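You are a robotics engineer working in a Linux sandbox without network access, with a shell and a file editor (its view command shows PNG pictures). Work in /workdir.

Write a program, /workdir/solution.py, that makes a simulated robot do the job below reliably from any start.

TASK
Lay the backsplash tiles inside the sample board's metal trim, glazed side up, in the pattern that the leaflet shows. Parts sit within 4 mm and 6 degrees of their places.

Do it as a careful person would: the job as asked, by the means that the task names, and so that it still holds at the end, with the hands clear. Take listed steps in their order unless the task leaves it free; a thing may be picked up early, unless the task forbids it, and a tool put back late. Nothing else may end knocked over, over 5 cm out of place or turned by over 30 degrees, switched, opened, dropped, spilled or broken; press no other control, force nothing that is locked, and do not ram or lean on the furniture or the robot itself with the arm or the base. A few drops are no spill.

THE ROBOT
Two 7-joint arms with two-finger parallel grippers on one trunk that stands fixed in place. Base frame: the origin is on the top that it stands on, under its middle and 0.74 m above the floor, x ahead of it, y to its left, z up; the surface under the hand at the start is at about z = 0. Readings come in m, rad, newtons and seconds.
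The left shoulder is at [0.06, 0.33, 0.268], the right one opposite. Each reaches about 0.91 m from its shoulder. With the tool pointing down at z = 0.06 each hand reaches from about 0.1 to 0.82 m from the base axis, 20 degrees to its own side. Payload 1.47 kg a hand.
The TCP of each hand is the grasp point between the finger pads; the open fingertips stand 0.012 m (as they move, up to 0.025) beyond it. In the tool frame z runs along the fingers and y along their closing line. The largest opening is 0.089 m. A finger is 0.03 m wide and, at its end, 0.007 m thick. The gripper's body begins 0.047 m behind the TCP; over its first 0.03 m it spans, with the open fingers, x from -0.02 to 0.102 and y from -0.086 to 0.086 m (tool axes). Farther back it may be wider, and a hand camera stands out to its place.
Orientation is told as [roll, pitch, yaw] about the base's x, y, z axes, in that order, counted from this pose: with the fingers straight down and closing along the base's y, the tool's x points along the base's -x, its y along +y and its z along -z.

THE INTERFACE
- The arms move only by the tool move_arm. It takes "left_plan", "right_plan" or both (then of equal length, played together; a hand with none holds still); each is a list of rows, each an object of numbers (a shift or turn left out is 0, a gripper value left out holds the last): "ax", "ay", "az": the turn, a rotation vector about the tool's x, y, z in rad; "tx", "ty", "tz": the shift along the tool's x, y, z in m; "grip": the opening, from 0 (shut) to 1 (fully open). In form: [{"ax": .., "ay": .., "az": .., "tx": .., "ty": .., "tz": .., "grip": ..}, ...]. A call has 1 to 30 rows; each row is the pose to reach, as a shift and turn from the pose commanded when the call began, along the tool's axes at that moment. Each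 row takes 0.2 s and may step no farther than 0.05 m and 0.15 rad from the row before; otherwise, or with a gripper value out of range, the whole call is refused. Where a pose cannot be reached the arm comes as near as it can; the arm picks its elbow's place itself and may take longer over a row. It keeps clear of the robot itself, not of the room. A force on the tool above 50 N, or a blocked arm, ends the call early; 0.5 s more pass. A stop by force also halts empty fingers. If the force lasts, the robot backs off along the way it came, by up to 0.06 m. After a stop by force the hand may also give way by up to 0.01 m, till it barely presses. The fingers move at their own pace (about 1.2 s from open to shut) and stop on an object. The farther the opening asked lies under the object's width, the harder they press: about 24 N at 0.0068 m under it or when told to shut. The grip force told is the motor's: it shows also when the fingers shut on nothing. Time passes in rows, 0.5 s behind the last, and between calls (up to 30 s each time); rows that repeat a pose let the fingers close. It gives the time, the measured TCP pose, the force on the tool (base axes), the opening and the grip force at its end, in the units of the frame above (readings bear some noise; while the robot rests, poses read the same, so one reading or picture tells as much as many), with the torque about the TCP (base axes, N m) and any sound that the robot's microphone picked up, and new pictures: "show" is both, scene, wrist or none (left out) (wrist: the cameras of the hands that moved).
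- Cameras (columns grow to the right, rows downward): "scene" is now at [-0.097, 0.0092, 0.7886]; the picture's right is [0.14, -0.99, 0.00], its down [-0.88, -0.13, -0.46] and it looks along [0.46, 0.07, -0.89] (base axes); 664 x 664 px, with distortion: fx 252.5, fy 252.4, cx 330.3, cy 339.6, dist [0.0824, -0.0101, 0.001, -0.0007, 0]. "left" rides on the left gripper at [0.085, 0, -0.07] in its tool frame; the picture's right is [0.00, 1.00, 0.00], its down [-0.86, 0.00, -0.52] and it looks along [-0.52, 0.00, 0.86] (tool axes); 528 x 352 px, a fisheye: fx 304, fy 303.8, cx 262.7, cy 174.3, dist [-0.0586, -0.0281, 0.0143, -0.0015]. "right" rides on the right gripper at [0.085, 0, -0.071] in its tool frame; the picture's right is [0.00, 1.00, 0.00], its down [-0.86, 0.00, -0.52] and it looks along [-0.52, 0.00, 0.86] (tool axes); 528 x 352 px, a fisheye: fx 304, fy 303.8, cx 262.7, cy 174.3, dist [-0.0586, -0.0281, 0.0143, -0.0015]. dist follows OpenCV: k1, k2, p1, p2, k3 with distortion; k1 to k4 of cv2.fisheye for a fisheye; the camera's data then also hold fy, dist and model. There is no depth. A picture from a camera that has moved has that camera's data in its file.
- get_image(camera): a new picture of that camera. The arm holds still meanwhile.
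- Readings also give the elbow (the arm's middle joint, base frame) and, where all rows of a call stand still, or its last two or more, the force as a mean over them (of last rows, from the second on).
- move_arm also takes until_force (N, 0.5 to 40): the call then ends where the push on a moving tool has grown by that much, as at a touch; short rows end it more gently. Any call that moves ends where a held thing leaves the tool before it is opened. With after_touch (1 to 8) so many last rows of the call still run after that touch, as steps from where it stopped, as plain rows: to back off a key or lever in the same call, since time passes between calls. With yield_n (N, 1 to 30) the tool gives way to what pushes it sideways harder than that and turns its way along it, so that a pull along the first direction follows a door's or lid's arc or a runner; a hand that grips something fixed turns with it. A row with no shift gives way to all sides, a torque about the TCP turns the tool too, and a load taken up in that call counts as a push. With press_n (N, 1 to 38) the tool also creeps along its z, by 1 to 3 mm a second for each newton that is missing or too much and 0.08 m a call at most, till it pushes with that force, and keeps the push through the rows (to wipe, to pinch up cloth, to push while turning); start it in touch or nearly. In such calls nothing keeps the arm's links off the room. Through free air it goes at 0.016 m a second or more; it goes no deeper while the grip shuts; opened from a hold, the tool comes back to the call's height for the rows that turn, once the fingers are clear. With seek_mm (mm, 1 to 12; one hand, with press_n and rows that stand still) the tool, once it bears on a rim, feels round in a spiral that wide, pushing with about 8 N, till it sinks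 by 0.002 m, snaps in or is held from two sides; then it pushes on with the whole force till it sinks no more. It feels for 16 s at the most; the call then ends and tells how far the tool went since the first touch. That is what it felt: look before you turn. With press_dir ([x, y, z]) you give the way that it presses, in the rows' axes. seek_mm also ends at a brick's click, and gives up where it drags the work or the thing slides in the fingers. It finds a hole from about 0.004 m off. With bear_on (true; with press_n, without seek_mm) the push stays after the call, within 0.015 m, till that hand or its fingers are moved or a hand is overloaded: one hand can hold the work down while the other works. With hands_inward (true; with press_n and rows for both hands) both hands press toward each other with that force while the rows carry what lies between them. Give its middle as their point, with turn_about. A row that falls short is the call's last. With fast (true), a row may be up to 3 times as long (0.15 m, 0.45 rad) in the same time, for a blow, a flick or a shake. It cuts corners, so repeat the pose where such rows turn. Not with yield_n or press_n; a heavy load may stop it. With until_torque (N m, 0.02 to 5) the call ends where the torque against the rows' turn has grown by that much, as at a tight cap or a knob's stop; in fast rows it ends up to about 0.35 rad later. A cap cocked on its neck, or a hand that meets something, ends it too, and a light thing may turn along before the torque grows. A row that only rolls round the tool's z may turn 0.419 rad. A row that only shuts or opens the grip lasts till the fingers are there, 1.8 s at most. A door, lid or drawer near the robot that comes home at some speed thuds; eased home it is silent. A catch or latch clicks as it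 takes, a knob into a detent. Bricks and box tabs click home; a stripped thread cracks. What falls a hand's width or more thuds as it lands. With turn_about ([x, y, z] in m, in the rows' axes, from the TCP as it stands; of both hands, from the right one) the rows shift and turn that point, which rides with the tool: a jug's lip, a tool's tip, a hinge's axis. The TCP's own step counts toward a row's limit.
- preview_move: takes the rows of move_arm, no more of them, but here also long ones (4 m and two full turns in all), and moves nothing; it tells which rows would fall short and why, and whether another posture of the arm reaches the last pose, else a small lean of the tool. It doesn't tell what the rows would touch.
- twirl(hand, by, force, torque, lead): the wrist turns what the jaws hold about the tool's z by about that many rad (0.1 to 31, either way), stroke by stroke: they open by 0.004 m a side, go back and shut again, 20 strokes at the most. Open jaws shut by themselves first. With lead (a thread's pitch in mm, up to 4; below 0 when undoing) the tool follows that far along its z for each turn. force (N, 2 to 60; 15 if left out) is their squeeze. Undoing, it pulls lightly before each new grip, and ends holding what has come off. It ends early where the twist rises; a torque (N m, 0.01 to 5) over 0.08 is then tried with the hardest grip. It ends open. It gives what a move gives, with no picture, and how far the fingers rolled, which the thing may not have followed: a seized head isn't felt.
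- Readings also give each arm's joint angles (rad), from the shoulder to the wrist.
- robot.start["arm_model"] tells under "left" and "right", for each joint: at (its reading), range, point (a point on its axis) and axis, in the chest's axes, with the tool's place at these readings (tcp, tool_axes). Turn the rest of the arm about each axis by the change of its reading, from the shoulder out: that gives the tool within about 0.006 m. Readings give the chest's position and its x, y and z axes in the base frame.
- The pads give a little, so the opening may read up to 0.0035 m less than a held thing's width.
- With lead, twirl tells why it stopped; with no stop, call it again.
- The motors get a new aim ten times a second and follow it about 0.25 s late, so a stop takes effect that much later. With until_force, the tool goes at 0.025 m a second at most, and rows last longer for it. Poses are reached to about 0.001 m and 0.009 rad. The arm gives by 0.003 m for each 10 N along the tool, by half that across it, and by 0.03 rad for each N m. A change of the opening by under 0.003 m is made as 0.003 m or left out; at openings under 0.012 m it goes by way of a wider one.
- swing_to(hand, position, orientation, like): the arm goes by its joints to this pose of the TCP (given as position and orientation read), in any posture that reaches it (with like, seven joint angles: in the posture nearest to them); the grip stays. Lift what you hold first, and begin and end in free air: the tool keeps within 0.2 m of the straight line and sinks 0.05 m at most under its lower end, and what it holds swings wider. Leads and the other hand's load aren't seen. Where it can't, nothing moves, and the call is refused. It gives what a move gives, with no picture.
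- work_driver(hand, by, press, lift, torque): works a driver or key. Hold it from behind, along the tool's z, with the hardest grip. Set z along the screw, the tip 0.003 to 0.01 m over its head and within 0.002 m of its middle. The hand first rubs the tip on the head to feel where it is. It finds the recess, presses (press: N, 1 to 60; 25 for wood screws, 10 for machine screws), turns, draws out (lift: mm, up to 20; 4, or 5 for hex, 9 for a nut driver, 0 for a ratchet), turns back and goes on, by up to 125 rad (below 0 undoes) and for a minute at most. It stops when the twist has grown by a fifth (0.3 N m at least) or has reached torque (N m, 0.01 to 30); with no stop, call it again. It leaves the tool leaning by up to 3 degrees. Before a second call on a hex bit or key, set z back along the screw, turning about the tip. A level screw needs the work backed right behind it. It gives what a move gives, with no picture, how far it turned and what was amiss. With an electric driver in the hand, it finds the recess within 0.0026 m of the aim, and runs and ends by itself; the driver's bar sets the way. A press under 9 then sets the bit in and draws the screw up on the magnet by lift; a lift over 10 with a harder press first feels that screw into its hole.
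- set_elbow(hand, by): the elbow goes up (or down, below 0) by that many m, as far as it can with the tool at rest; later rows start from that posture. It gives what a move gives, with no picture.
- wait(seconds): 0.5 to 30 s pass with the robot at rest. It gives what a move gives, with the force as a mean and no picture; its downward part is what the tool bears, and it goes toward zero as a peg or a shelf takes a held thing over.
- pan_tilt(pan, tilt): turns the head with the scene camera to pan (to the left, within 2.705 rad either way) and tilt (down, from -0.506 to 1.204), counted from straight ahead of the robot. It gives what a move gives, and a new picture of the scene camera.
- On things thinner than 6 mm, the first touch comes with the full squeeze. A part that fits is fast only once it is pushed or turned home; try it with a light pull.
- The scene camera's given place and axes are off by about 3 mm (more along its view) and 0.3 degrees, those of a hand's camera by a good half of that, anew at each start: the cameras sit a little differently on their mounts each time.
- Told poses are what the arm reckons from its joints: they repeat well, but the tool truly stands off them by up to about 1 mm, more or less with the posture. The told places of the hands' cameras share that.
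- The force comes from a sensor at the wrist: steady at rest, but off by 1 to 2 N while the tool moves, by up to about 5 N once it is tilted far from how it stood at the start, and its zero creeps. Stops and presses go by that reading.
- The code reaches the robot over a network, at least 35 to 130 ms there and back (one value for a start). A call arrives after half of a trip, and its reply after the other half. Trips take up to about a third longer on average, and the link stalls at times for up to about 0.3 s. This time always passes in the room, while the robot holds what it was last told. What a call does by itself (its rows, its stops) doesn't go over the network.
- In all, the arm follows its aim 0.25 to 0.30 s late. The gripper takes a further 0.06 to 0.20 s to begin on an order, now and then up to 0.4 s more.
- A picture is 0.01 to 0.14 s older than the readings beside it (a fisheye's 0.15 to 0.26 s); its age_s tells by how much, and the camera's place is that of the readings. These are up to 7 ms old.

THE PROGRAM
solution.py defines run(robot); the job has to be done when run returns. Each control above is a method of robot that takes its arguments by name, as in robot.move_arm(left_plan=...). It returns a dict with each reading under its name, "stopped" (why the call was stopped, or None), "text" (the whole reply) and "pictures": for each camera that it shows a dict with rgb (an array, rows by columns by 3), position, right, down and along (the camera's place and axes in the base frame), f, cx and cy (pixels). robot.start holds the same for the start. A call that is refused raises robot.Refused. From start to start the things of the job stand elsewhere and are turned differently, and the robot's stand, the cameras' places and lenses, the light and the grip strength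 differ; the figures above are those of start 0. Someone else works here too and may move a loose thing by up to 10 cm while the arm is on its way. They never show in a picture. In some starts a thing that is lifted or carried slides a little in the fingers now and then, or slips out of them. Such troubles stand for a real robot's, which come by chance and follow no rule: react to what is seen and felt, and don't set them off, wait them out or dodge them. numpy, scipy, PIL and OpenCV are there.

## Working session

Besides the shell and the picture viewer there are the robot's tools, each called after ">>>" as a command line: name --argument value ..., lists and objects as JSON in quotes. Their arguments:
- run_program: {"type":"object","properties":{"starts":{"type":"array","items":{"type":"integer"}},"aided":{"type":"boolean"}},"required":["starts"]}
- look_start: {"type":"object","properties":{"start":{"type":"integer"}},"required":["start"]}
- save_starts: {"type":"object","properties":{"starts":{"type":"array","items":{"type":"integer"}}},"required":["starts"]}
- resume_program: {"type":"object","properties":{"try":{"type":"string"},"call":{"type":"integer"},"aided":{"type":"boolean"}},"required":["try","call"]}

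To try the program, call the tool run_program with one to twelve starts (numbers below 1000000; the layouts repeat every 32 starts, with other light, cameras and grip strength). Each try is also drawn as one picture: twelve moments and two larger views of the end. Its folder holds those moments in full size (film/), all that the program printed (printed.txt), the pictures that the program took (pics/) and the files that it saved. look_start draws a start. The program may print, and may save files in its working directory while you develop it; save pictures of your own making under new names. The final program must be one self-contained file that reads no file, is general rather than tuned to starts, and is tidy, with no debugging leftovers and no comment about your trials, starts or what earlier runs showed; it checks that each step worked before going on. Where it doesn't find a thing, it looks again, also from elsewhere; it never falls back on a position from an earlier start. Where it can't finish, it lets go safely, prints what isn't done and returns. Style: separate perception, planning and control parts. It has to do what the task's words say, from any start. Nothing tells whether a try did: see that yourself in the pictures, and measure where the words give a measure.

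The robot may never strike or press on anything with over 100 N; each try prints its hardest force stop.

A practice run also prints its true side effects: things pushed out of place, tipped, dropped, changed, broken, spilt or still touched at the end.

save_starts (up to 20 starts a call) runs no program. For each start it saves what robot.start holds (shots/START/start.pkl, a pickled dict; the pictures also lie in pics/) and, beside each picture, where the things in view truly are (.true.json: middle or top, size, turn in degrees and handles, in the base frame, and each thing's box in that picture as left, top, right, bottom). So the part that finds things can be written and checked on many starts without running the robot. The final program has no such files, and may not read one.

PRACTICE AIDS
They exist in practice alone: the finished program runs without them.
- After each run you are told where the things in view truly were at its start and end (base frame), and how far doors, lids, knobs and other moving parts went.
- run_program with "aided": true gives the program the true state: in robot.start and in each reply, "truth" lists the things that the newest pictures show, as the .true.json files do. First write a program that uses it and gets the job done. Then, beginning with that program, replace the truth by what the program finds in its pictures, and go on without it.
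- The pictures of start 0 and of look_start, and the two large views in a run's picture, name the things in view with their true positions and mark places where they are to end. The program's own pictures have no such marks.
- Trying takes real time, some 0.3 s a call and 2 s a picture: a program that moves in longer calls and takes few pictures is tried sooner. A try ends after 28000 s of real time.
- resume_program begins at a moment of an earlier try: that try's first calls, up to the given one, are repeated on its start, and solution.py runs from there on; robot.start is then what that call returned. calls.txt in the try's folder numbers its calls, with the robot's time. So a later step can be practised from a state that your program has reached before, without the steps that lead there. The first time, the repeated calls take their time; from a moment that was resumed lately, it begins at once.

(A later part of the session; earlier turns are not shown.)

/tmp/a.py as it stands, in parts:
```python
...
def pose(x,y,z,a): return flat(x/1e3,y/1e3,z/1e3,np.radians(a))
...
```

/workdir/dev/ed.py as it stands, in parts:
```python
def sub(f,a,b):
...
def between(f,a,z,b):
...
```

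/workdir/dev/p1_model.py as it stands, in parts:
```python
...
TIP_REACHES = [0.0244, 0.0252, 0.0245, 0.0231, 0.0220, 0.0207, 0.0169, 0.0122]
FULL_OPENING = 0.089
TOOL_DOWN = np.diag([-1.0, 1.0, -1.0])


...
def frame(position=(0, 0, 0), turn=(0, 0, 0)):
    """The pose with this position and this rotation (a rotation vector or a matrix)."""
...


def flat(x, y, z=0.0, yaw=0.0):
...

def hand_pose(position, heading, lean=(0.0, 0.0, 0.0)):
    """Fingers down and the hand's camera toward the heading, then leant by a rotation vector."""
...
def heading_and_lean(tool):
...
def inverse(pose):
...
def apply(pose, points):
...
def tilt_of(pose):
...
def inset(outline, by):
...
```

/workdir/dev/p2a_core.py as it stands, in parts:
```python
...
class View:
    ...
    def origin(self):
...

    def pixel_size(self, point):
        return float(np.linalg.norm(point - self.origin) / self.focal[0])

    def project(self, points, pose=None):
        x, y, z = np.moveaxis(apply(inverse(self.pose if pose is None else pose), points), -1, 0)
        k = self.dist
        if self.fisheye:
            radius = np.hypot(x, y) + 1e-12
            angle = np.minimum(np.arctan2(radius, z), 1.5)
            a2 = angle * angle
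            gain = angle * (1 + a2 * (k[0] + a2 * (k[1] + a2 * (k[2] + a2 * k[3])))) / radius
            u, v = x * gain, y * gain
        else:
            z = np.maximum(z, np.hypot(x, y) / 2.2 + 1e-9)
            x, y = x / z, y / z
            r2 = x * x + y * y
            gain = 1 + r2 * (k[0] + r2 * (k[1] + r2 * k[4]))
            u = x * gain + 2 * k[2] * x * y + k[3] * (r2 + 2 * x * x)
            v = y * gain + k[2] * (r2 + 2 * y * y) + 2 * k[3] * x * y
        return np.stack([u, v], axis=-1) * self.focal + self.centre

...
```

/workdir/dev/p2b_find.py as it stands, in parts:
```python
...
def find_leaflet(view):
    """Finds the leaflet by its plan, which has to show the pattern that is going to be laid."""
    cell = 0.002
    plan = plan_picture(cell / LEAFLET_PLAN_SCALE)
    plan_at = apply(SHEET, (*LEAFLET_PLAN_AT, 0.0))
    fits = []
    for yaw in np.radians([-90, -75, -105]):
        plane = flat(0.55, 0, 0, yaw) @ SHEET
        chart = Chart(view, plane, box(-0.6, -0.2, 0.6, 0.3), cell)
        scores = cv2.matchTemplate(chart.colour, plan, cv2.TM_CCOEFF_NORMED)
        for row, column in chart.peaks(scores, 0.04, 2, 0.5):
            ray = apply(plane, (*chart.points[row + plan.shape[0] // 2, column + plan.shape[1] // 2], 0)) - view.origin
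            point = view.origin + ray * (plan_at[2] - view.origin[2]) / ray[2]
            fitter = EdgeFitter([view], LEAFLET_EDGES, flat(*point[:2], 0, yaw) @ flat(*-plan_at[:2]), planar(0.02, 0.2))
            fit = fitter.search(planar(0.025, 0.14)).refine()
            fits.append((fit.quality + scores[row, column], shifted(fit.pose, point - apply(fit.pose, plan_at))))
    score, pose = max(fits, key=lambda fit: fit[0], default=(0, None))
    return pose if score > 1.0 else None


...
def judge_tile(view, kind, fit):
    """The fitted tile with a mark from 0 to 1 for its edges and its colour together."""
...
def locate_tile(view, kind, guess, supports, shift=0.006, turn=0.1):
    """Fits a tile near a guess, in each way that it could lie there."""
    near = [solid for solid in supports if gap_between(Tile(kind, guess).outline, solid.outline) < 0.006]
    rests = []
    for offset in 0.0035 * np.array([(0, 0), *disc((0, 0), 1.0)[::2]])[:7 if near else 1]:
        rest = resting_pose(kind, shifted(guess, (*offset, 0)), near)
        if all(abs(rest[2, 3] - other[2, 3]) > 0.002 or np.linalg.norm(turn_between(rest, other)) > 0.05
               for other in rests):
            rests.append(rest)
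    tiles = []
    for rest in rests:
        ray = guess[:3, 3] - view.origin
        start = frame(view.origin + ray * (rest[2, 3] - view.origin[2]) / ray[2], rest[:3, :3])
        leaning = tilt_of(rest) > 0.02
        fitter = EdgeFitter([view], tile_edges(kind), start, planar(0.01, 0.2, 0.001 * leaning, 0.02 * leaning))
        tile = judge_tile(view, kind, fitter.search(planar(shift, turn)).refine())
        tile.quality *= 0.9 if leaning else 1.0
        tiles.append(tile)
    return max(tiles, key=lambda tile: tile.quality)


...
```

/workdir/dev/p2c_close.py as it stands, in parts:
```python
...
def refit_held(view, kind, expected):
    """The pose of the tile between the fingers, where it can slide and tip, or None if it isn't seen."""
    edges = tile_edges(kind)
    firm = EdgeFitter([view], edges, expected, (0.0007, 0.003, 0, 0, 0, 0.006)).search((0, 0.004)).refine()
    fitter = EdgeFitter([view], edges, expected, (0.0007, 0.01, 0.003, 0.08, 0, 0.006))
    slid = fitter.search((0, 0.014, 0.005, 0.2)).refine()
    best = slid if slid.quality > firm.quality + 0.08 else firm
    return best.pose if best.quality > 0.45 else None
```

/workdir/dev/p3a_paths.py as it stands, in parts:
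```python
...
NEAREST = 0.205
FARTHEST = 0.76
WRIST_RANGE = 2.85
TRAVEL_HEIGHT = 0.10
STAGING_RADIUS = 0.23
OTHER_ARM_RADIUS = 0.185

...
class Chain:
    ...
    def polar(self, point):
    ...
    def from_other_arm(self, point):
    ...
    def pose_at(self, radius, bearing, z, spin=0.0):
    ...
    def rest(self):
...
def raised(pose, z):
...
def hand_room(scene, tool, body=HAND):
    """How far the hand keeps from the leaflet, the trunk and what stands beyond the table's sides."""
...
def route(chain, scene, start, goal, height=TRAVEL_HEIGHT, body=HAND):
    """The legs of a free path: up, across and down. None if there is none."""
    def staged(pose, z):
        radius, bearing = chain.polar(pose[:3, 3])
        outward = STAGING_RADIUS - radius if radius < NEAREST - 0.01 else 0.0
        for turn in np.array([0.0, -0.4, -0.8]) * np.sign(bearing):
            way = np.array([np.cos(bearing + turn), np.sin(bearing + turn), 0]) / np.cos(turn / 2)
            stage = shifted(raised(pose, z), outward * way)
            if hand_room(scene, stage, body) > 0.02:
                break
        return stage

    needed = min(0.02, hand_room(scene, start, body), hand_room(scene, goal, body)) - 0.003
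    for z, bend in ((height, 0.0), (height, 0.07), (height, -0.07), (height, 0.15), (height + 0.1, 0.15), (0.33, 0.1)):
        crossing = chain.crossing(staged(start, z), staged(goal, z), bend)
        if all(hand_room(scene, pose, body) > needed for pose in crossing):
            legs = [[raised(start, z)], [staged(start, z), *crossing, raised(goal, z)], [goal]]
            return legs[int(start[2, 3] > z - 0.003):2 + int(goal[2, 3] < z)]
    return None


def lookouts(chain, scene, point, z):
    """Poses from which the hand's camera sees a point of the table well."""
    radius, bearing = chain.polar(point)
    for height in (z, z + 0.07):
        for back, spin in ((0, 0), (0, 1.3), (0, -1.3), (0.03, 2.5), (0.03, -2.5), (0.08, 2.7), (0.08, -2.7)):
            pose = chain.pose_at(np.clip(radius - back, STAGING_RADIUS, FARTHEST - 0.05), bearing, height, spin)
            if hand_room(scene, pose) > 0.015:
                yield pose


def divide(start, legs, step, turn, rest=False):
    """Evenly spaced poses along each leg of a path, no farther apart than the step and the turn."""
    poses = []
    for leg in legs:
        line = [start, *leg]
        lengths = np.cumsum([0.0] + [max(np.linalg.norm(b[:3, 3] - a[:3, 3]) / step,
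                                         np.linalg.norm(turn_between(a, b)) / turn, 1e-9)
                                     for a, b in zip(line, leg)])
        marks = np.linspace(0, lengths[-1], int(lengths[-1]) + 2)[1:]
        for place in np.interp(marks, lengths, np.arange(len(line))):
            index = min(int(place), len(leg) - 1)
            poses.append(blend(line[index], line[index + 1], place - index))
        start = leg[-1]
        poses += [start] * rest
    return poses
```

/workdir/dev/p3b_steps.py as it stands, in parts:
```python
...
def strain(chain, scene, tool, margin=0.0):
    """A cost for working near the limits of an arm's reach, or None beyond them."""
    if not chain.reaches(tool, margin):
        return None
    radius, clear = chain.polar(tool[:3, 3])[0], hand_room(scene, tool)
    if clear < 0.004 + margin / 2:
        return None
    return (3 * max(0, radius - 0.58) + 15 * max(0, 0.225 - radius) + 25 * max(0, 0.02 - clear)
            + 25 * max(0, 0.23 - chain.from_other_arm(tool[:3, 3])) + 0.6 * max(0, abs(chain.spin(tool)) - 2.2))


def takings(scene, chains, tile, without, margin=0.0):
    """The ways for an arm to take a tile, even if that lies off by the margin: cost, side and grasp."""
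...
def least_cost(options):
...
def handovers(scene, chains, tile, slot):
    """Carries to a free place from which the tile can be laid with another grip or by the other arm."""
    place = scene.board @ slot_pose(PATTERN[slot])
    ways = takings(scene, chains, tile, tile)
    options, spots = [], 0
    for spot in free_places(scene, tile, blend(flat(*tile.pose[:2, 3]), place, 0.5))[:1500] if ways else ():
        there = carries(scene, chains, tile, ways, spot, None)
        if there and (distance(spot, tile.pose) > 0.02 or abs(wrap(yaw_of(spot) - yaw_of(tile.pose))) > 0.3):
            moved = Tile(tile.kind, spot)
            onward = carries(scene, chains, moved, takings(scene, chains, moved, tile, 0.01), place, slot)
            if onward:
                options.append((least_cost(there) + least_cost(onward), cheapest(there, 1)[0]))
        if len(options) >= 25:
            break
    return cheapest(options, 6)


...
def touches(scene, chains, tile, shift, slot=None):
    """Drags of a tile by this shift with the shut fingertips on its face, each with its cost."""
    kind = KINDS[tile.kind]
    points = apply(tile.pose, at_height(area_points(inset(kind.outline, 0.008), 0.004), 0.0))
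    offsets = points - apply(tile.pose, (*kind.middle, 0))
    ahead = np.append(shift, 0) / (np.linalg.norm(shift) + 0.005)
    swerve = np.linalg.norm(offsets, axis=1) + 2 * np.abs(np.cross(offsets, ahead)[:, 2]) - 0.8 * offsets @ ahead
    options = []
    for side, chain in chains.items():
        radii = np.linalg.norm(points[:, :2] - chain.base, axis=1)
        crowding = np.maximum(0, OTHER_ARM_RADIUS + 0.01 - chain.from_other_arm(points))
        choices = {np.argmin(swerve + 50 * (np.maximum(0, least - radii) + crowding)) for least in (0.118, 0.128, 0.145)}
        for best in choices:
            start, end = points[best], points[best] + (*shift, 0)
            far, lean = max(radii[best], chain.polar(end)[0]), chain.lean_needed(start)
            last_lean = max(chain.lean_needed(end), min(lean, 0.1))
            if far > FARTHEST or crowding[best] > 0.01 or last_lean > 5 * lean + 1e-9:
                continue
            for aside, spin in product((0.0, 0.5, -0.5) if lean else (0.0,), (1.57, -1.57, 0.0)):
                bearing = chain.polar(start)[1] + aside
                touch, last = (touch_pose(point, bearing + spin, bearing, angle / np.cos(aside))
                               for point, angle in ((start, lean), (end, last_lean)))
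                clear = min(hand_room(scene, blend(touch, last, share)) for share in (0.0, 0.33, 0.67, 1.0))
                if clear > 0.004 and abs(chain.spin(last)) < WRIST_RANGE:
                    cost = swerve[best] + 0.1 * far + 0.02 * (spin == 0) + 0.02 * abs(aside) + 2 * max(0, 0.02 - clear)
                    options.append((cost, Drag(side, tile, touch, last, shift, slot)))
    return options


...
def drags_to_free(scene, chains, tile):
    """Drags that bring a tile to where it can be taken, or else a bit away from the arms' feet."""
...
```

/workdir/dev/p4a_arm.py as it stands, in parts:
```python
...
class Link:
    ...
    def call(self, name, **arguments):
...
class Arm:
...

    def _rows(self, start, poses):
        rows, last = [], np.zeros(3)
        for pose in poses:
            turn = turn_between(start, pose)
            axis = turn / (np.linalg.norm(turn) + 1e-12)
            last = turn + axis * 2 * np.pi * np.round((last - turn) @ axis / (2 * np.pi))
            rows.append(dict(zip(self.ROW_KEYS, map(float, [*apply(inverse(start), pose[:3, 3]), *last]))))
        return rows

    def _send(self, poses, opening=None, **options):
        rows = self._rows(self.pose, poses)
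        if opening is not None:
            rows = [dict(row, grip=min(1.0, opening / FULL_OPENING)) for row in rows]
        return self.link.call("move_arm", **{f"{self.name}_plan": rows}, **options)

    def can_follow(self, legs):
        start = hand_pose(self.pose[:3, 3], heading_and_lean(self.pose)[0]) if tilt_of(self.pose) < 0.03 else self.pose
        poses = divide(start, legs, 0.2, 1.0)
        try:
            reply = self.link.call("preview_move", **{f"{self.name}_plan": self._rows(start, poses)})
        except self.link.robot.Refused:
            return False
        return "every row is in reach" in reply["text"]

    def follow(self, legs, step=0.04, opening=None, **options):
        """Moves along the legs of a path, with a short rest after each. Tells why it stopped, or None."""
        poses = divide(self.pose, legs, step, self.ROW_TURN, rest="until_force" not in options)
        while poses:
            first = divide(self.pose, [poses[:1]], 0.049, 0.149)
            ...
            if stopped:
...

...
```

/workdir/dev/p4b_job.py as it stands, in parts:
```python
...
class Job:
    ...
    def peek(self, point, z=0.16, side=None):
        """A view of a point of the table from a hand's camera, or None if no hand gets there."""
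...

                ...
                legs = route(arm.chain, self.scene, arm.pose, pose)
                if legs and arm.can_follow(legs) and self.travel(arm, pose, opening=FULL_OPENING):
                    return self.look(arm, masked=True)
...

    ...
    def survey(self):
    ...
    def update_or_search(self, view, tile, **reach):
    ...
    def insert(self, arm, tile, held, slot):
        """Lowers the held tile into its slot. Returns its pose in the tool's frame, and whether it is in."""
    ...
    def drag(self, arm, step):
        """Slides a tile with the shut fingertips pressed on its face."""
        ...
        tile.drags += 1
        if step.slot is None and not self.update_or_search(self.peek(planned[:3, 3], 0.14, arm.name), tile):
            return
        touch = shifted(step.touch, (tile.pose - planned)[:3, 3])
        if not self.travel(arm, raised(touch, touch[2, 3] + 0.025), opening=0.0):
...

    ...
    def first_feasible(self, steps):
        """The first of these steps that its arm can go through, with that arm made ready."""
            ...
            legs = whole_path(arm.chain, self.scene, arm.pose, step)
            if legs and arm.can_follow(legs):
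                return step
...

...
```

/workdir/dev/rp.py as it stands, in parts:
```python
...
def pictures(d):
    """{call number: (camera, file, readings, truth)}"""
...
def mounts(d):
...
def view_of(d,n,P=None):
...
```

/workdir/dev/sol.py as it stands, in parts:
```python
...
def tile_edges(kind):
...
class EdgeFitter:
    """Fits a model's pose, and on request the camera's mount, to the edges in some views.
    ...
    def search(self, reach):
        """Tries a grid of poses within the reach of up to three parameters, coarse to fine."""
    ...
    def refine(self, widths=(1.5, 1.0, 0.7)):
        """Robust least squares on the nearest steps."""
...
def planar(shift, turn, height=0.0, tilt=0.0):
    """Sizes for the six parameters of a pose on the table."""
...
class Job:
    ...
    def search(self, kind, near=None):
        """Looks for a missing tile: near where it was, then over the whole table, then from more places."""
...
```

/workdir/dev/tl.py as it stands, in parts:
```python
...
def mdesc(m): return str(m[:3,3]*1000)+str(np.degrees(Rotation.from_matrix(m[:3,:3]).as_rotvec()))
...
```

View /workdir/pics/z.png

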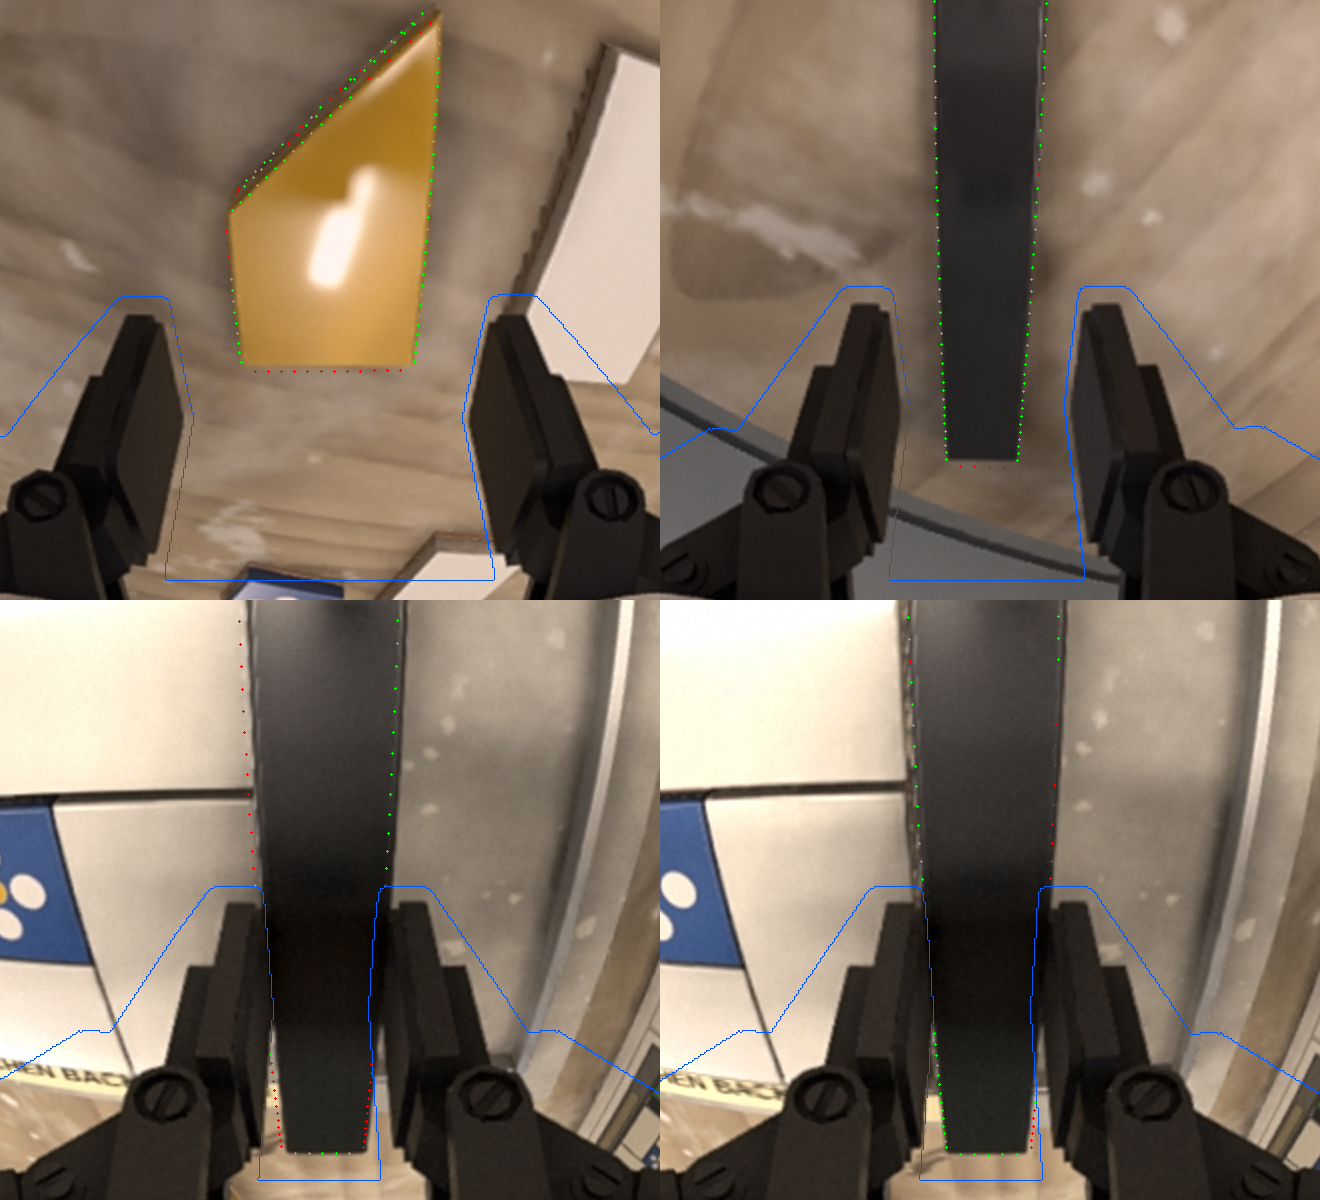

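```bash
cd /workdir/dev; cat > looks.py <<'EOF'
from rp import *
def parse(t):
    v=[float(x) for x in re.findall(r'-?\d+\.\d+',t)];return flat(v[0]/1e3,v[1]/1e3,v[2]/1e3,np.radians(v[3])),v[4]
def events(d):
    """(kind of event, picture number, line) from a trace"""
    n=None
    for l in open(d+'/trace.txt'):
        m=re.search(r'#(\d+) picture',l)
        if m: n=int(m[1]);first=True;continue
        s=l.strip()
        if s.startswith(('update','refit_held')): yield s.split()[0],n,s,first;first=False
EOF
cat > t17.py <<'EOF'
from looks import *
import sys
for d in sys.argv[1:]:
    P=pictures(d);R={}
    for e,n,s,first in events(d):
        if e!='update' or not first or P[n][0]=='scene': continue
        k=s.split()[1];p,t=parse(s.split('->')[1])
        if t>0.5 or 'q0.0' in s: continue
        v=view_of(d,n,P)
        if v.tool[2,3]>0.08: continue
        a=EdgeFitter([v],tile_edges(k),p,planar(0.01,0.2)).refine()
        f=EdgeFitter([v],tile_edges(k),p,planar(0.01,0.2,0.003)).refine((2.5,1.5,1,0.7))
        R.setdefault(P[n][0],[]).append('%s%.1f(%.2f>%.2f)'%(k[0],f.pose[2,3]*1e3-12,a.quality,f.quality))
    M=mounts(d)
    for c in R: print(d[-2:],c,mdesc(M[c]),*R[c][:7])
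EOF
python3 t17.py ../keep/r13/*; grep calibrate_hand ../keep/r13/*/trace.txt | cut -c1-170
```

```text
/0 right [-0.1  1.  -2.8][0.  0.1 0. ] g-0.1(0.82>0.82) y-0.8(0.88>0.91) l0.1(0.88>0.88) w-0.2(0.94>0.94) w-0.8(0.77>0.83)
/0 left [ 0.9 -0.4 -1.6][0. 0. 0.] w-0.2(0.34>0.34) w0.1(0.94>0.94) f0.2(0.86>0.87) w-0.4(0.90>0.92) l-0.3(0.81>0.81) y-0.6(0.81>0.83) g-0.5(0.79>0.80)
/1 right [-2.3  0.6 -0.3][-0. -0.  0.] g-1.2(0.73>0.78) w-0.2(0.95>0.95)
/1 left [ 0.2  0.2 -1.8][-0.1  0.1  0.1] y0.2(0.90>0.90) l-0.3(0.86>0.86) w0.4(0.91>0.92) w0.7(0.91>0.94) f0.2(0.91>0.91)
11 left [-0.   2.9  0.8][0.1 0.3 0.2] g-0.3(0.82>0.82) y0.1(0.89>0.89) w0.3(0.94>0.95)
11 right [ 1.5 -1.1 -3.3][-0.3 -0.2 -0.1] l0.5(0.88>0.88) w-0.1(0.91>0.91) f-2.0(0.84>0.90) w-0.2(0.96>0.96)
13 left [-0.8  1.6  1.7][0.1 0.2 0.2] g-0.9(0.79>0.82) y-1.8(0.65>0.80) y-2.1(0.63>0.83) y-1.8(0.69>0.81) y-2.2(0.62>0.81) y-2.8(0.57>0.81) y-1.6(0.70>0.82)
13 right [0.2 1.6 3.8][0. 0. 0.] w0.4(0.93>0.94) f-0.6(0.87>0.89) w0.2(0.92>0.92) w0.5(0.91>0.93) l0.2(0.90>0.90) l0.4(0.91>0.92) y-0.1(0.91>0.91)
/3 left [2.7 1.  2.1][-0.1  0.  -0. ] g-0.1(0.82>0.82) y-0.8(0.87>0.91) l0.3(0.89>0.90) w-0.0(0.96>0.96) w-0.5(0.88>0.90)
/3 right [-0.2  0.3  0.2][-0.1  0.2  0.1] w-0.1(0.95>0.95) f-1.0(0.60>0.63) f-1.5(0.82>0.88) w-0.0(0.95>0.95) l0.0(0.93>0.93) y-0.0(0.85>0.85) g-1.2(0.74>0.80)
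/6 right [-1.4 -1.7 -0.9][-0.1  0.   0. ] g-0.7(0.79>0.80) l-0.4(0.74>0.75) w0.2(0.89>0.90) w0.6(0.87>0.90) y-0.3(0.87>0.87)
/6 left [-0.3  0.6  0.6][0. 0. 0.] y-0.3(0.89>0.89) l-0.1(0.75>0.75) f0.0(0.81>0.81) w0.0(0.90>0.90) w0.4(0.90>0.91) l-2.3(0.77>0.76) g-0.4(0.75>0.76)
../keep/r13/0/trace.txt: calibrate_hand  -> Fit(276.3 40.6 -0.0 | 178.25 t0.0) mount [ 0.9 -0.4 -1.6][-0.  0.  0.] q0.80
../keep/r13/0/trace.txt: calibrate_hand  -> Fit(275.1 42.4 -0.1 | 178.37 t0.0) mount [-0.1  1.  -2.8][0.  0.1 0. ] q0.75
../keep/r13/1/trace.txt: calibrate_hand  -> Fit(318.1 -71.7 -0.0 | -88.18 t0.0) mount [ 0.2  0.2 -1.8][-0.1  0.1  0.1] q0.81
../keep/r13/1/trace.txt: calibrate_hand  -> Fit(318.6 -70.8 -0.0 | -88.06 t0.0) mount [-2.3  0.6 -0.3][-0. -0.  0.] q0.82
../keep/r13/11/trace.txt: calibrate_hand  -> Fit(254.3 -49.5 -0.0 | -89.87 t0.0) mount [-0.   2.9  0.8][0.1 0.3 0.2] q0.80
../keep/r13/11/trace.txt: calibrate_hand  -> Fit(253.9 -48.4 -0.0 | -90.09 t0.0) mount [ 1.5 -1.1 -3.3][-0.3 -0.2 -0.1] q0.82
../keep/r13/13/trace.txt: calibrate_hand  -> Fit(373.6 -62.2 -0.0 | -2.28 t0.0) mount [-0.8  1.6  1.7][0.1 0.2 0.2] q0.78
../keep/r13/13/trace.txt: calibrate_hand  -> Fit(375.3 -61.5 0.1 | -2.13 t0.0) mount [0.2 1.6 3.8][-0.  0.  0.] q0.79
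../keep/r13/3/trace.txt: calibrate_hand  -> Fit(355.0 0.4 0.0 | -90.05 t0.0) mount [2.7 1.  2.1][-0.1  0.  -0. ] q0.83
../keep/r13/3/trace.txt: calibrate_hand  -> Fit(353.7 0.2 -0.0 | -89.88 t0.0) mount [-0.2  0.3  0.2][-0.1  0.2  0.1] q0.80
../keep/r13/6/trace.txt: calibrate_hand  -> Fit(273.5 124.5 0.0 | 90.64 t0.0) mount [-0.3  0.6  0.6][ 0. -0.  0.] q0.79
../keep/r13/6/trace.txt: calibrate_hand  -> Fit(272.1 124.7 0.0 | 90.67 t0.1) mount [-1.4 -1.7 -0.9][-0.1 -0.  -0. ] q0.75
```

```bash
cd /workdir/dev; cat > t18.py <<'EOF'
from looks import *
import sys
for d in sys.argv[1:]:
    P=pictures(d);held=None;out=[];n=None
    for l in open(d+'/trace.txt'):
        s=l.strip();m=re.search(r'#(\d+) picture',l)
        if m: n=int(m[1])
        if s.startswith('insert'):
            v=[float(x) for x in re.findall(r'-?\d+\.\d+',s.split('q')[1][4:])]
            held=inverse(hand_pose((0,0,0),0))@flat(0,0,0,0)  # placeholder
            held=frame(np.array(v[:3])/1e3)@flat(0,0,0,np.radians(v[3]))@frame(turn=(np.pi,0,0));k=s.split()[2].split('(')[0]
        if s.startswith('refit_held'):
            v=view_of(d,n,P);e=v.tool@held;E=tile_edges(k)
            firm=EdgeFitter([v],E,e,(0.001,0.003,0.0005,0,0,0.006)).search((0.0015,0.004)).refine()
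            st=e@flat((inverse(e)@firm.pose)[0,3],0)
            slid=EdgeFitter([v],E,st,(0.0007,0.01,0.003,0.08,0,0.006)).search((0,0.014,0.005,0.2)).refine()
            r=inverse(held)@inverse(v.tool)@firm.pose;r2=inverse(held)@inverse(v.tool)@slid.pose
            ty=(inverse(v.tool)@firm.pose)[1,3]*1e3
            out.append('%s%s %.1f,%.1f,%.1f q%.2f'%(P[n][0][0].upper(),k[0],ty,r[1,3]*1e3,r[2,3]*1e3,firm.quality)+(' [#%d slid %.1f,%.1f t%.1f q%.2f]'%(n,r2[1,3]*1e3,r2[2,3]*1e3,np.degrees(tilt_of(r2)),slid.quality) if slid.quality>firm.quality+0.04 else ''))
    print(d[-2:],' | '.join(out))
EOF
python3 t18.py ../keep/r13/{0,3,13}
```

```text
/0 Rg -0.0,-0.5,-0.7 q0.87 | Rg -0.1,-0.7,-0.4 q0.89 | Ry -0.2,-0.4,-0.8 q0.83 | Ry -0.1,-0.5,-0.6 q0.90 | Rl -0.3,-0.1,-0.6 q0.84 | Rl 0.1,-0.4,-0.4 q0.69 | Rw -0.1,-0.9,0.1 q0.84 | Rw -0.4,-0.9,0.2 q0.92 | Lw 0.4,0.2,-0.7 q0.73 | Lw -0.0,0.0,-0.5 q0.76 | Lf -0.4,1.2,-1.1 q0.78 [#164 slid 0.2,0.1 t1.4 q0.84] | Lf -0.0,1.1,-1.0 q0.85 [#170 slid 0.2,0.0 t1.2 q0.90] | Lw -0.1,-1.6,-0.5 q0.56 | Lw -0.6,-1.4,-0.6 q0.70 | Rw -0.4,0.4,-0.1 q0.77 | Rw -0.4,0.5,0.0 q0.85 | Ll -0.5,-0.4,-0.2 q0.92 | Ll -0.6,-0.8,-0.2 q0.74 [#239 slid -1.0,0.6 t0.9 q0.80] | Ly -0.3,-0.8,-1.0 q0.79 | Ly 0.9,1.1,0.3 q0.82 | Lg -0.6,0.3,-0.4 q0.87 | Lg -0.8,-0.2,-0.3 q0.84 | Lg -0.4,-0.9,0.1 q0.92
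/3 Lg -0.3,-0.6,-0.1 q0.71 | Lg -0.4,-1.3,-0.6 q0.67 | Ly -0.1,-0.2,-0.1 q0.62 [#73 slid 0.3,-0.3 t0.5 q0.71] | Ly -0.7,-0.1,0.1 q0.82 | Ll -0.4,0.7,0.4 q0.93 | Ll -0.3,0.6,0.2 q0.86 | Lw -0.5,-0.2,0.0 q0.81 | Lw -0.7,-0.5,-0.1 q0.89 | Rw -1.0,-0.2,0.1 q0.83 | Rw -1.3,-0.2,0.1 q0.92 | Rf 0.0,0.1,0.1 q0.82 [#179 slid 2.5,4.1 t4.6 q0.86] | Rf -1.5,-1.0,-0.4 q0.68 [#185 slid -0.9,-2.9 t6.2 q0.78] | Rw -1.4,-0.6,-0.2 q0.90 | Rw -1.0,-1.1,0.0 q0.94 | Lw -0.5,0.5,-0.3 q0.80 | Lw -0.2,0.6,-0.1 q0.92 | Rl -0.2,-0.1,0.3 q0.91 | Rl -0.1,0.8,0.0 q0.80 [#246 slid -0.2,1.1 t1.9 q0.84] | Ry -0.5,-0.1,-0.2 q0.80 | Ry -0.2,-0.7,-0.4 q0.88 | Rg -0.0,2.0,-0.7 q0.72 | Rg -0.7,1.4,0.3 q0.73
13 Lg -0.3,1.0,-1.2 q0.82 | Lg -0.2,0.6,-1.0 q0.82 | Ly -0.0,-0.3,-1.1 q0.76 | Ly -0.5,0.0,-1.0 q0.88 | Ll 0.1,0.2,-0.7 q0.93 | Ll -0.1,-0.1,-0.5 q0.79 | Lw -0.2,0.9,-0.4 q0.90 | Lw -0.2,0.9,-0.3 q0.95 | Rf 1.2,-1.2,-0.3 q0.64 | Rf 1.1,-1.1,-0.6 q0.74 | Rw 0.1,-0.1,-0.2 q0.60 | Rw -0.0,0.0,-0.2 q0.68 | Lw -0.3,-1.0,-0.4 q0.71 | Lw -0.3,-0.9,-0.7 q0.83 | Rl 1.3,1.0,0.1 q0.94 | Rl 1.1,1.3,-0.3 q0.92 | Rl 1.0,-0.2,0.2 q0.96 | Rl 1.3,2.1,-0.6 q0.74 | Ry 0.5,0.0,-0.4 q0.79 [#350 slid -0.3,-2.1 t1.7 q0.84] | Ry 0.4,0.3,-0.2 q0.83 | Rg 0.1,3.2,-0.6 q0.87 | Rg 0.5,0.4,0.7 q0.80 | Rg 0.1,1.9,-0.0 q0.77 [#413 slid 3.4,-0.8 t0.1 q0.91]
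```

```bash
cd /workdir/dev; cat > /tmp/e1.py <<'EOF'
import sys;sys.path.insert(0,'/workdir/dev')
from ed import *
f='p3a_paths.py'
sub(f,'FARTHEST = 0.76','FARTHEST = 0.72')
sub(f,'TRAVEL_HEIGHT = 0.10\n','TRAVEL_HEIGHT = 0.10\nSKIMMING_HEIGHT = 0.065\n')
sub(f,'''    def staged(pose, z):
        radius, bearing = chain.polar(pose[:3, 3])
        outward = STAGING_RADIUS - radius if radius < NEAREST - 0.01 else 0.0
''','''    def near_foot(pose):
        return chain.polar(pose[:3, 3])[0] < NEAREST - 0.01

    def above(pose, z):
        return raised(pose, SKIMMING_HEIGHT if near_foot(pose) else z)

    def staged(pose, z):
        radius, bearing = chain.polar(pose[:3, 3])
        outward = (STAGING_RADIUS - radius) * near_foot(pose)
''')
sub(f,'''            legs = [[raised(start, z)], [staged(start, z), *crossing, raised(goal, z)], [goal]]
            return legs[int(start[2, 3] > z - 0.003):2 + int(goal[2, 3] < z)]
''','''            up, over = above(start, z), above(goal, z)
            legs = [[up], [staged(start, z), *crossing, over], [goal]]
            return legs[int(up[2, 3] < start[2, 3] + 0.003):2 + int(over[2, 3] > goal[2, 3])]
''')
between(f,'def lookouts(','def divide(','''def lookouts(chain, scene, point, z):
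    """Poses from which the hand's camera sees a point of the table well."""
    radius, bearing = chain.polar(point)
    spins = ((0, 0), (0, 1.3), (0, -1.3), (0.03, 2.5), (0.03, -2.5), (0.08, 2.7), (0.08, -2.7))
    for (up, aside), (back, spin) in product(((0, 0), (0.05, 0.08), (0.07, 0), (0.1, 0.16)), spins):
        reach = np.clip(radius - back, STAGING_RADIUS, FARTHEST - 0.04)
        pose = chain.pose_at(reach, bearing - np.sign(bearing) * aside / reach, z + up, spin)
        x, y, depth = apply(inverse(pose), (*point[:2], 0.0)) - HAND_CAMERA
        in_sight = -1.1 < x / depth < -0.1 and abs(y) < 0.8 * depth
        if in_sight and hand_room(scene, pose) > 0.015 and chain.from_other_arm(pose[:3, 3]) > OTHER_ARM_RADIUS + 0.03:
            yield pose


''')
sub('p1_model.py','FULL_OPENING = 0.089\n','FULL_OPENING = 0.089\nHAND_CAMERA = np.array([0.085, 0.0, -0.07])\n')
f='p3b_steps.py'
sub(f,'''    options, spots = [], 0
''','''    options = []
''')
sub(f,'if len(options) >= 25:','if len(options) >= 25 and least_cost(options) < 0.5 + 0.02 * len(options):')
sub(f,'inset(kind.outline, 0.008), 0.004), 0.0))','inset(kind.outline, 0.006), 0.003), 0.0))')
sub(f,'for least in (0.118, 0.128, 0.145)}','for least in (0.125, 0.135, 0.15)}')
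sub(f,'3 * max(0, radius - 0.58)','4 * max(0, radius - 0.58)')
f='p4a_arm.py'
between(f,'    def _send(','    def follow(','''    def _send(self, poses, opening=None, **options):
        return self.link.call("move_arm", **{f"{self.name}_plan": self._rows(self.pose, poses, opening)}, **options)

    def can_follow(self, legs, opening):
        start = hand_pose(self.pose[:3, 3], heading_and_lean(self.pose)[0]) if tilt_of(self.pose) < 0.03 else self.pose
        rows = self._rows(start, divide(start, legs, 0.2, 1.0), opening)
        try:
            reply = self.link.call("preview_move", **{f"{self.name}_plan": rows})
        except self.link.robot.Refused:
            return False
        return "every row is in reach" in reply["text"]

''')
sub(f,'def _rows(self, start, poses):','def _rows(self, start, poses, opening):')
sub(f,'''*last]))))
        return rows
''','''*last]))))
        return rows if opening is None else [dict(row, grip=min(1.0, opening / FULL_OPENING)) for row in rows]
''')
f='p4b_job.py'
sub(f,'arm.can_follow(legs) and self.travel','arm.can_follow(legs, FULL_OPENING) and self.travel')
sub(f,'if legs and arm.can_follow(legs):','if legs and arm.can_follow(legs, 0.0 if isinstance(step, Drag) else step.grasp.opening):')
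sub(f,'''        if step.slot is None and not self.update_or_search(self.peek(planned[:3, 3], 0.14, arm.name), tile):
            return
''','''        view = self.peek(planned[:3, 3], 0.14, arm.name) if step.slot is None else None
        if view and not self.update_or_search(view, tile):
            return
''')
f='p2b_find.py'
sub(f,'''        ray = guess[:3, 3] - view.origin
        start = frame(view.origin + ray * (rest[2, 3] - view.origin[2]) / ray[2], rest[:3, :3])
        leaning = tilt_of(rest) > 0.02
        fitter = EdgeFitter([view], tile_edges(kind), start, planar(0.01, 0.2, 0.001 * leaning, 0.02 * leaning))
        tile = judge_tile(view, kind, fitter.search(planar(shift, turn)).refine())
''','''        start = frame(view.at_level(guess[:3, 3], rest[2, 3]), rest[:3, :3])
        leaning = tilt_of(rest) > 0.02
        fitter = EdgeFitter([view], tile_edges(kind), start, planar(0.01, 0.2, 0.001, 0.02 * leaning))
        tile = judge_tile(view, kind, fitter.search(planar(shift, turn)).refine((2.0, 1.5, 1.0, 0.7)))
        tile.pose[:3, 3] = view.at_level(tile.pose[:3, 3], (tile.pose if leaning else rest)[2, 3])
''')
sub(f,'''            ray = apply(plane, (*chart.points[row + plan.shape[0] // 2, column + plan.shape[1] // 2], 0)) - view.origin
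            point = view.origin + ray * (plan_at[2] - view.origin[2]) / ray[2]
''','''            middle = chart.points[row + plan.shape[0] // 2, column + plan.shape[1] // 2]
            point = view.at_level(apply(plane, (*middle, 0)), plan_at[2])
''')
f='p2a_core.py'
between(f,'    def pixel_size','    def project(','''    def at_level(self, point, z):
        """Where the line of sight to a point meets a height."""
        ray = point - self.origin
        return self.origin + ray * (z - self.origin[2]) / ray[2]

''')
between('p2c_close.py','    firm = EdgeFitter','    return best.pose','''    firm = EdgeFitter([view], edges, expected, (0.001, 0.003, 0.0004, 0, 0, 0.006)).search((0.0016, 0.004)).refine()
    centred = expected @ flat((inverse(expected) @ firm.pose)[0, 3], 0)
    fitter = EdgeFitter([view], edges, centred, (0.0007, 0.01, 0.003, 0.08, 0, 0.006))
    slid = fitter.search((0, 0.014, 0.005, 0.2)).refine()
    best = slid if slid.quality > firm.quality + 0.12 else firm
''')
EOF
python3 /tmp/e1.py; ./build.sh; python3 t16.py 1 6 11 14; python3 t12.py 0 2 13 | grep table
cat > x_near.py <<'EOF'

def _do(self):
    self.survey()
    for tile in sorted(self.scene.loose,key=lambda t:min(np.linalg.norm(t.pose[:2,3]-self.scene.feet,axis=1)))[:2]:
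        for _ in range(2):
            if tile not in self.scene.loose or takings(self.scene,self.chains,tile,tile): break
            step=self.first_feasible(drags_to_free(self.scene,self.chains,tile))
            if step is None: break
            self.drag(self.arms[step.side],step)
Job.do=_do
EOF
./build.sh dev x_near.py
```

```text
1 l l l l l l r dragr[ 0.17 -0.32]+[ 0.09 -0.13]t0.49 r r r r 1.5
6 r l l l r l r r0.4 r dragr[ 0.63 -0.24]+[-0.03 -0.04]t0.00 r dragl[0.15 0.48]+[0.02 0.05]t0.27 handl[0.12 0.09] r0.2 9.4
11 l l r r l0.5 r r0.4 dragr[ 0.04 -0.21]+[0.02 0.09]t0.57 l0.2 dragl[0.18 0.37]+[0.09 0.04]t0.50 l r l0.2 1.8
14 dragr[ 0.18 -0.26]+[0.07 0.04]t0.49 r0.2 r r r r r l l l l dragl[0.18 0.38]+[0.07 0.03]t0.44 l 1.7
0 (-0.5 1.4 -0.0 | 0.21 tilt 0.02) 0.8 table [-0.51  0.73] 1.24 11 [1. 2. 3. 2. 2. 3. 3. 2. 2. 2. 2.] 0.84 4.9
2 (0.3 2.1 0.0 | 0.35 tilt 0.06) 0.75 table [-0.52  0.72] 1.23 11 [1. 2. 0. 0. 2. 1. 2. 2. 1. 1. 1.] 0.85 4.8
13 (-0.8 0.9 0.0 | -0.19 tilt 0.02) 0.79 table [-0.67  0.56] 1.23 11 [1. 0. 2. 0. 1. 2. 2. 1. 2. 1. 4.] 0.85 5.0
```

>>> run_program --starts '[1,11]'

```text
start 1: the program ran to its end; ended at 96 s after 80 calls; force stops 0; side effects: none; picture: runs/014_start1/film.png
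truly, at the start (base frame, m): tile sample board middle [0.311, -0.072, 0.015], turned -88.0 degrees; angled tile middle [0.304, -0.368, 0.006], turned 89.0 degrees; angled tile middle [0.448, 0.241, 0.006], turned 170.0 degrees; liner tile middle [0.416, -0.476, 0.006], turned 95.0 degrees; mini subway tile middle [0.262, 0.205, 0.006], turned -14.0 degrees; mini subway tile middle [0.168, -0.323, 0.006], turned 176.0 degrees; flower tile middle [0.609, 0.251, 0.006], turned 173.0 degrees; mini subway tile middle [0.585, 0.168, 0.006], turned 77.0 degrees; mini subway tile middle [0.435, -0.293, 0.006], turned -89.0 degrees; liner tile middle [0.424, 0.392, 0.006], turned -109.0 degrees; angled tile middle [0.457, -0.404, 0.006], turned -81.0 degrees; angled tile middle [0.581, 0.388, 0.006], turned -3.0 degrees; leaflet middle [0.669, -0.146, 0.133], turned -89.0 degrees
truly, at the end (base frame, m): tile sample board middle [0.311, -0.072, 0.015], turned -88.0 degrees; angled tile middle [0.304, -0.368, 0.006], turned 89.0 degrees; angled tile middle [0.448, 0.241, 0.006], turned 170.0 degrees; liner tile middle [0.416, -0.476, 0.006], turned 95.0 degrees; mini subway tile middle [0.262, 0.205, 0.006], turned -14.0 degrees; mini subway tile middle [0.232, -0.481, 0.006], turned 176.0 degrees; flower tile middle [0.609, 0.251, 0.006], turned 173.0 degrees; mini subway tile middle [0.585, 0.168, 0.006], turned 77.0 degrees; mini subway tile middle [0.435, -0.293, 0.006], turned -89.0 degrees; liner tile middle [0.424, 0.392, 0.006], turned -109.0 degrees; angled tile middle [0.457, -0.404, 0.006], turned -81.0 degrees; angled tile middle [0.581, 0.388, 0.006], turned -3.0 degrees
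All tiles are laid.
{'carry': 0, 'drag': 2, 'set_down': 0, 'lose': 0, 'check_board': 0, 'feels_laid': 0} blocked 0 stops 4

start 11: the program ran to its end; ended at 108 s after 81 calls; force stops 0; side effects: none; picture: runs/014_start11/film.png
truly, at the start (base frame, m): tile sample board middle [0.249, -0.05, 0.015], turned -90.0 degrees; angled tile middle [0.245, -0.303, 0.006], turned -66.0 degrees; angled tile middle [0.411, 0.382, 0.006], turned 122.0 degrees; liner tile middle [0.205, -0.483, 0.006], turned -179.0 degrees; mini subway tile middle [0.07, 0.165, 0.006], turned -9.0 degrees; mini subway tile middle [0.045, -0.215, 0.006], turned -170.0 degrees; flower tile middle [0.424, -0.07, 0.006], turned 69.0 degrees; mini subway tile middle [0.49, 0.203, 0.006], turned 102.0 degrees; mini subway tile middle [0.404, -0.307, 0.006], turned 94.0 degrees; liner tile middle [0.178, 0.365, 0.006], turned -6.0 degrees; angled tile middle [0.336, -0.422, 0.006], turned 76.0 degrees; angled tile middle [0.252, 0.267, 0.006], turned 5.0 degrees; leaflet middle [0.579, -0.07, 0.133], turned -90.0 degrees
truly, at the end (base frame, m): tile sample board middle [0.249, -0.05, 0.015], turned -90.0 degrees; angled tile middle [0.245, -0.303, 0.006], turned -66.0 degrees; angled tile middle [0.411, 0.382, 0.006], turned 122.0 degrees; liner tile middle [0.205, -0.483, 0.006], turned -179.0 degrees; mini subway tile middle [0.07, 0.165, 0.006], turned -9.0 degrees; mini subway tile middle [0.057, -0.152, 0.006], turned -171.0 degrees; flower tile middle [0.424, -0.07, 0.006], turned 69.0 degrees; mini subway tile middle [0.49, 0.203, 0.006], turned 102.0 degrees; mini subway tile middle [0.404, -0.307, 0.006], turned 94.0 degrees; liner tile middle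 [0.216, 0.39, 0.006], turned -5.0 degrees; angled tile middle [0.336, -0.422, 0.006], turned 76.0 degrees; angled tile middle [0.252, 0.267, 0.006], turned 5.0 degrees
All tiles are laid.
{'carry': 0, 'drag': 2, 'set_down': 0, 'lose': 2, 'check_board': 0, 'feels_laid': 0} blocked 0 stops 4
```

```bash
cd /workdir; ls runs | tail -4; for s in 1 11; do echo == $s; python3 dev/tr.py runs/014_start$s | grep -v "set_elbow\|swing_to" | cut -c1-170 | tail -32; done
```

```text
013_start3
013_start6
014_start1
014_start11
== 1
choose_tiles  -> [white(437.1 -291.7 12.0 | 90.68)q0.98, flower(608.4 248.5 12.0 | 82.66)q0.97, white(170.4 -321.6 12.0 | 176.14)q0.96, white(263.7 207.0 12.0 | 166.83)q0
preview right the arm would meet the robot's body x26
Drag right white(170.4 -321.6 12.0 | 176.14)q0.96 touch(184.1 -318.3 40.6 | 5.34 t28.6) by [0.0343 0.0068]
 peek [ 0.1704 -0.3216  0.012 ] 0.14 right
 update white (170.4 -321.6 12.0 | 176.14) -> white(169.2 -321.2 12.0 | 175.98)q0.97 
 #62 stop: touch [0.183, -0.318, 0.0406] F [-0.2, -0.3, 1.1] T [-0.01, -0.02, -0.01] w 0.0 []
 #63 stop: None [0.2126, -0.3114, 0.0398] F [-1.3, 0.1, 3.1] T [-0.03, 0.02, 0.01] w 0.0 []
 peek [ 0.2032 -0.3142  0.012 ] 0.14 right
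 update white (203.2 -314.2 12.0 | 175.98) -> white(201.2 -315.0 12.0 | 176.27)q0.98 
Drag right white(201.2 -315.0 12.0 | 176.27)q0.96 touch(204.8 -316.1 37.1 | 95.39 t24.6) by [ 0.0332 -0.1667]
 peek [ 0.2012 -0.315   0.012 ] 0.14 right
 update white (201.2 -315.0 12.0 | 176.27) -> white(201.5 -315.1 12.0 | 176.10)q0.97 
 #73 stop: touch [0.2057, -0.3158, 0.0357] F [0.4, -0.2, 0.3] T [0.0, 0.03, -0.01] w 0.0 []
 #74 stop: None [0.2302, -0.4829, 0.0366] F [-0.3, 3.0, 7.0] T [0.06, 0.02, 0.01] w 0.0 []
 peek [ 0.2343 -0.4814  0.012 ] 0.14 right
 update white (234.3 -481.4 12.0 | 176.10) -> white(233.8 -480.6 12.0 | 175.78)q0.94 
== 11
choose_tiles  -> [white(490.0 203.8 12.0 | 102.36)q0.97, white(70.4 168.1 12.0 | 170.37)q0.97, white(402.0 -306.4 12.0 | 93.79)q0.97, flower(423.8 -67.4 12.0 | 67.16)q0.9
Drag right white(42.8 -213.1 12.0 | 8.99)q0.94 touch(47.3 -198.4 36.3 | -21.51 t32.6) by [0.0185 0.0932]
 peek [ 0.0428 -0.2131  0.012 ] 0.14 right
 update white (42.8 -213.1 12.0 | 8.99) -> white(43.9 -213.3 12.0 | 9.55)q0.77 
 #38 stop: touch [0.0484, -0.1988, 0.0348] F [-0.1, 0.0, 0.3] T [0.02, -0.01, 0.02] w 0.0 []
 #39 stop: None [0.0629, -0.1162, 0.0368] F [-0.1, 0.0, 0.4] T [0.01, -0.02, 0.0] w 0.0 []
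 peek [ 0.0626 -0.12    0.012 ] 0.14 right
 update white (62.6 -120.0 12.0 | 9.55) -> white(51.4 -116.4 12.0 | 8.63)q0.19 
 lose white(62.6 -120.0 12.0 | 9.55)q0.94 [ 0.0626 -0.12    0.012 ]
  search white [ 0.0626 -0.12    0.012 ]
   peek [ 0.0626 -0.12    0.012 ] 0.2
   choose_tiles  -> [white(56.3 -151.2 12.0 | 8.57)q0.95]
preview left the arm would meet the robot's body x16
Drag left liner(178.0 364.5 12.0 | 175.13)q0.70 touch(189.1 373.3 36.5 | 135.72 t31.5) by [0.1039 0.0694]
 peek [0.178  0.3645 0.012 ] 0.14 left
 update liner (178.0 364.5 12.0 | 175.13) -> liner(177.2 364.9 12.0 | 174.18)q0.81 
 #72 stop: touch [0.1881, 0.3742, 0.035] F [-1.1, -1.3, 3.9] T [0.3, -0.18, -0.04] w 0.0 []
 #73 stop: None [0.2836, 0.4349, 0.0388] F [-0.6, -0.2, 0.2] T [0.03, -0.09, 0.0] w 0.0 []
 peek [0.2804 0.4334 0.012 ] 0.14 left
 update liner (280.4 433.4 12.0 | 174.18) -> liner(280.0 438.4 12.0 | -179.60)q0.02 
 lose liner(280.4 433.4 12.0 | 174.18)q0.70 [0.2804 0.4334 0.012 ]
  search liner [0.2804 0.4334 0.012 ]
   peek [0.2804 0.4334 0.012 ] 0.2
   choose_tiles  -> [liner(215.3 390.5 12.0 | 174.37)q0.89]
```

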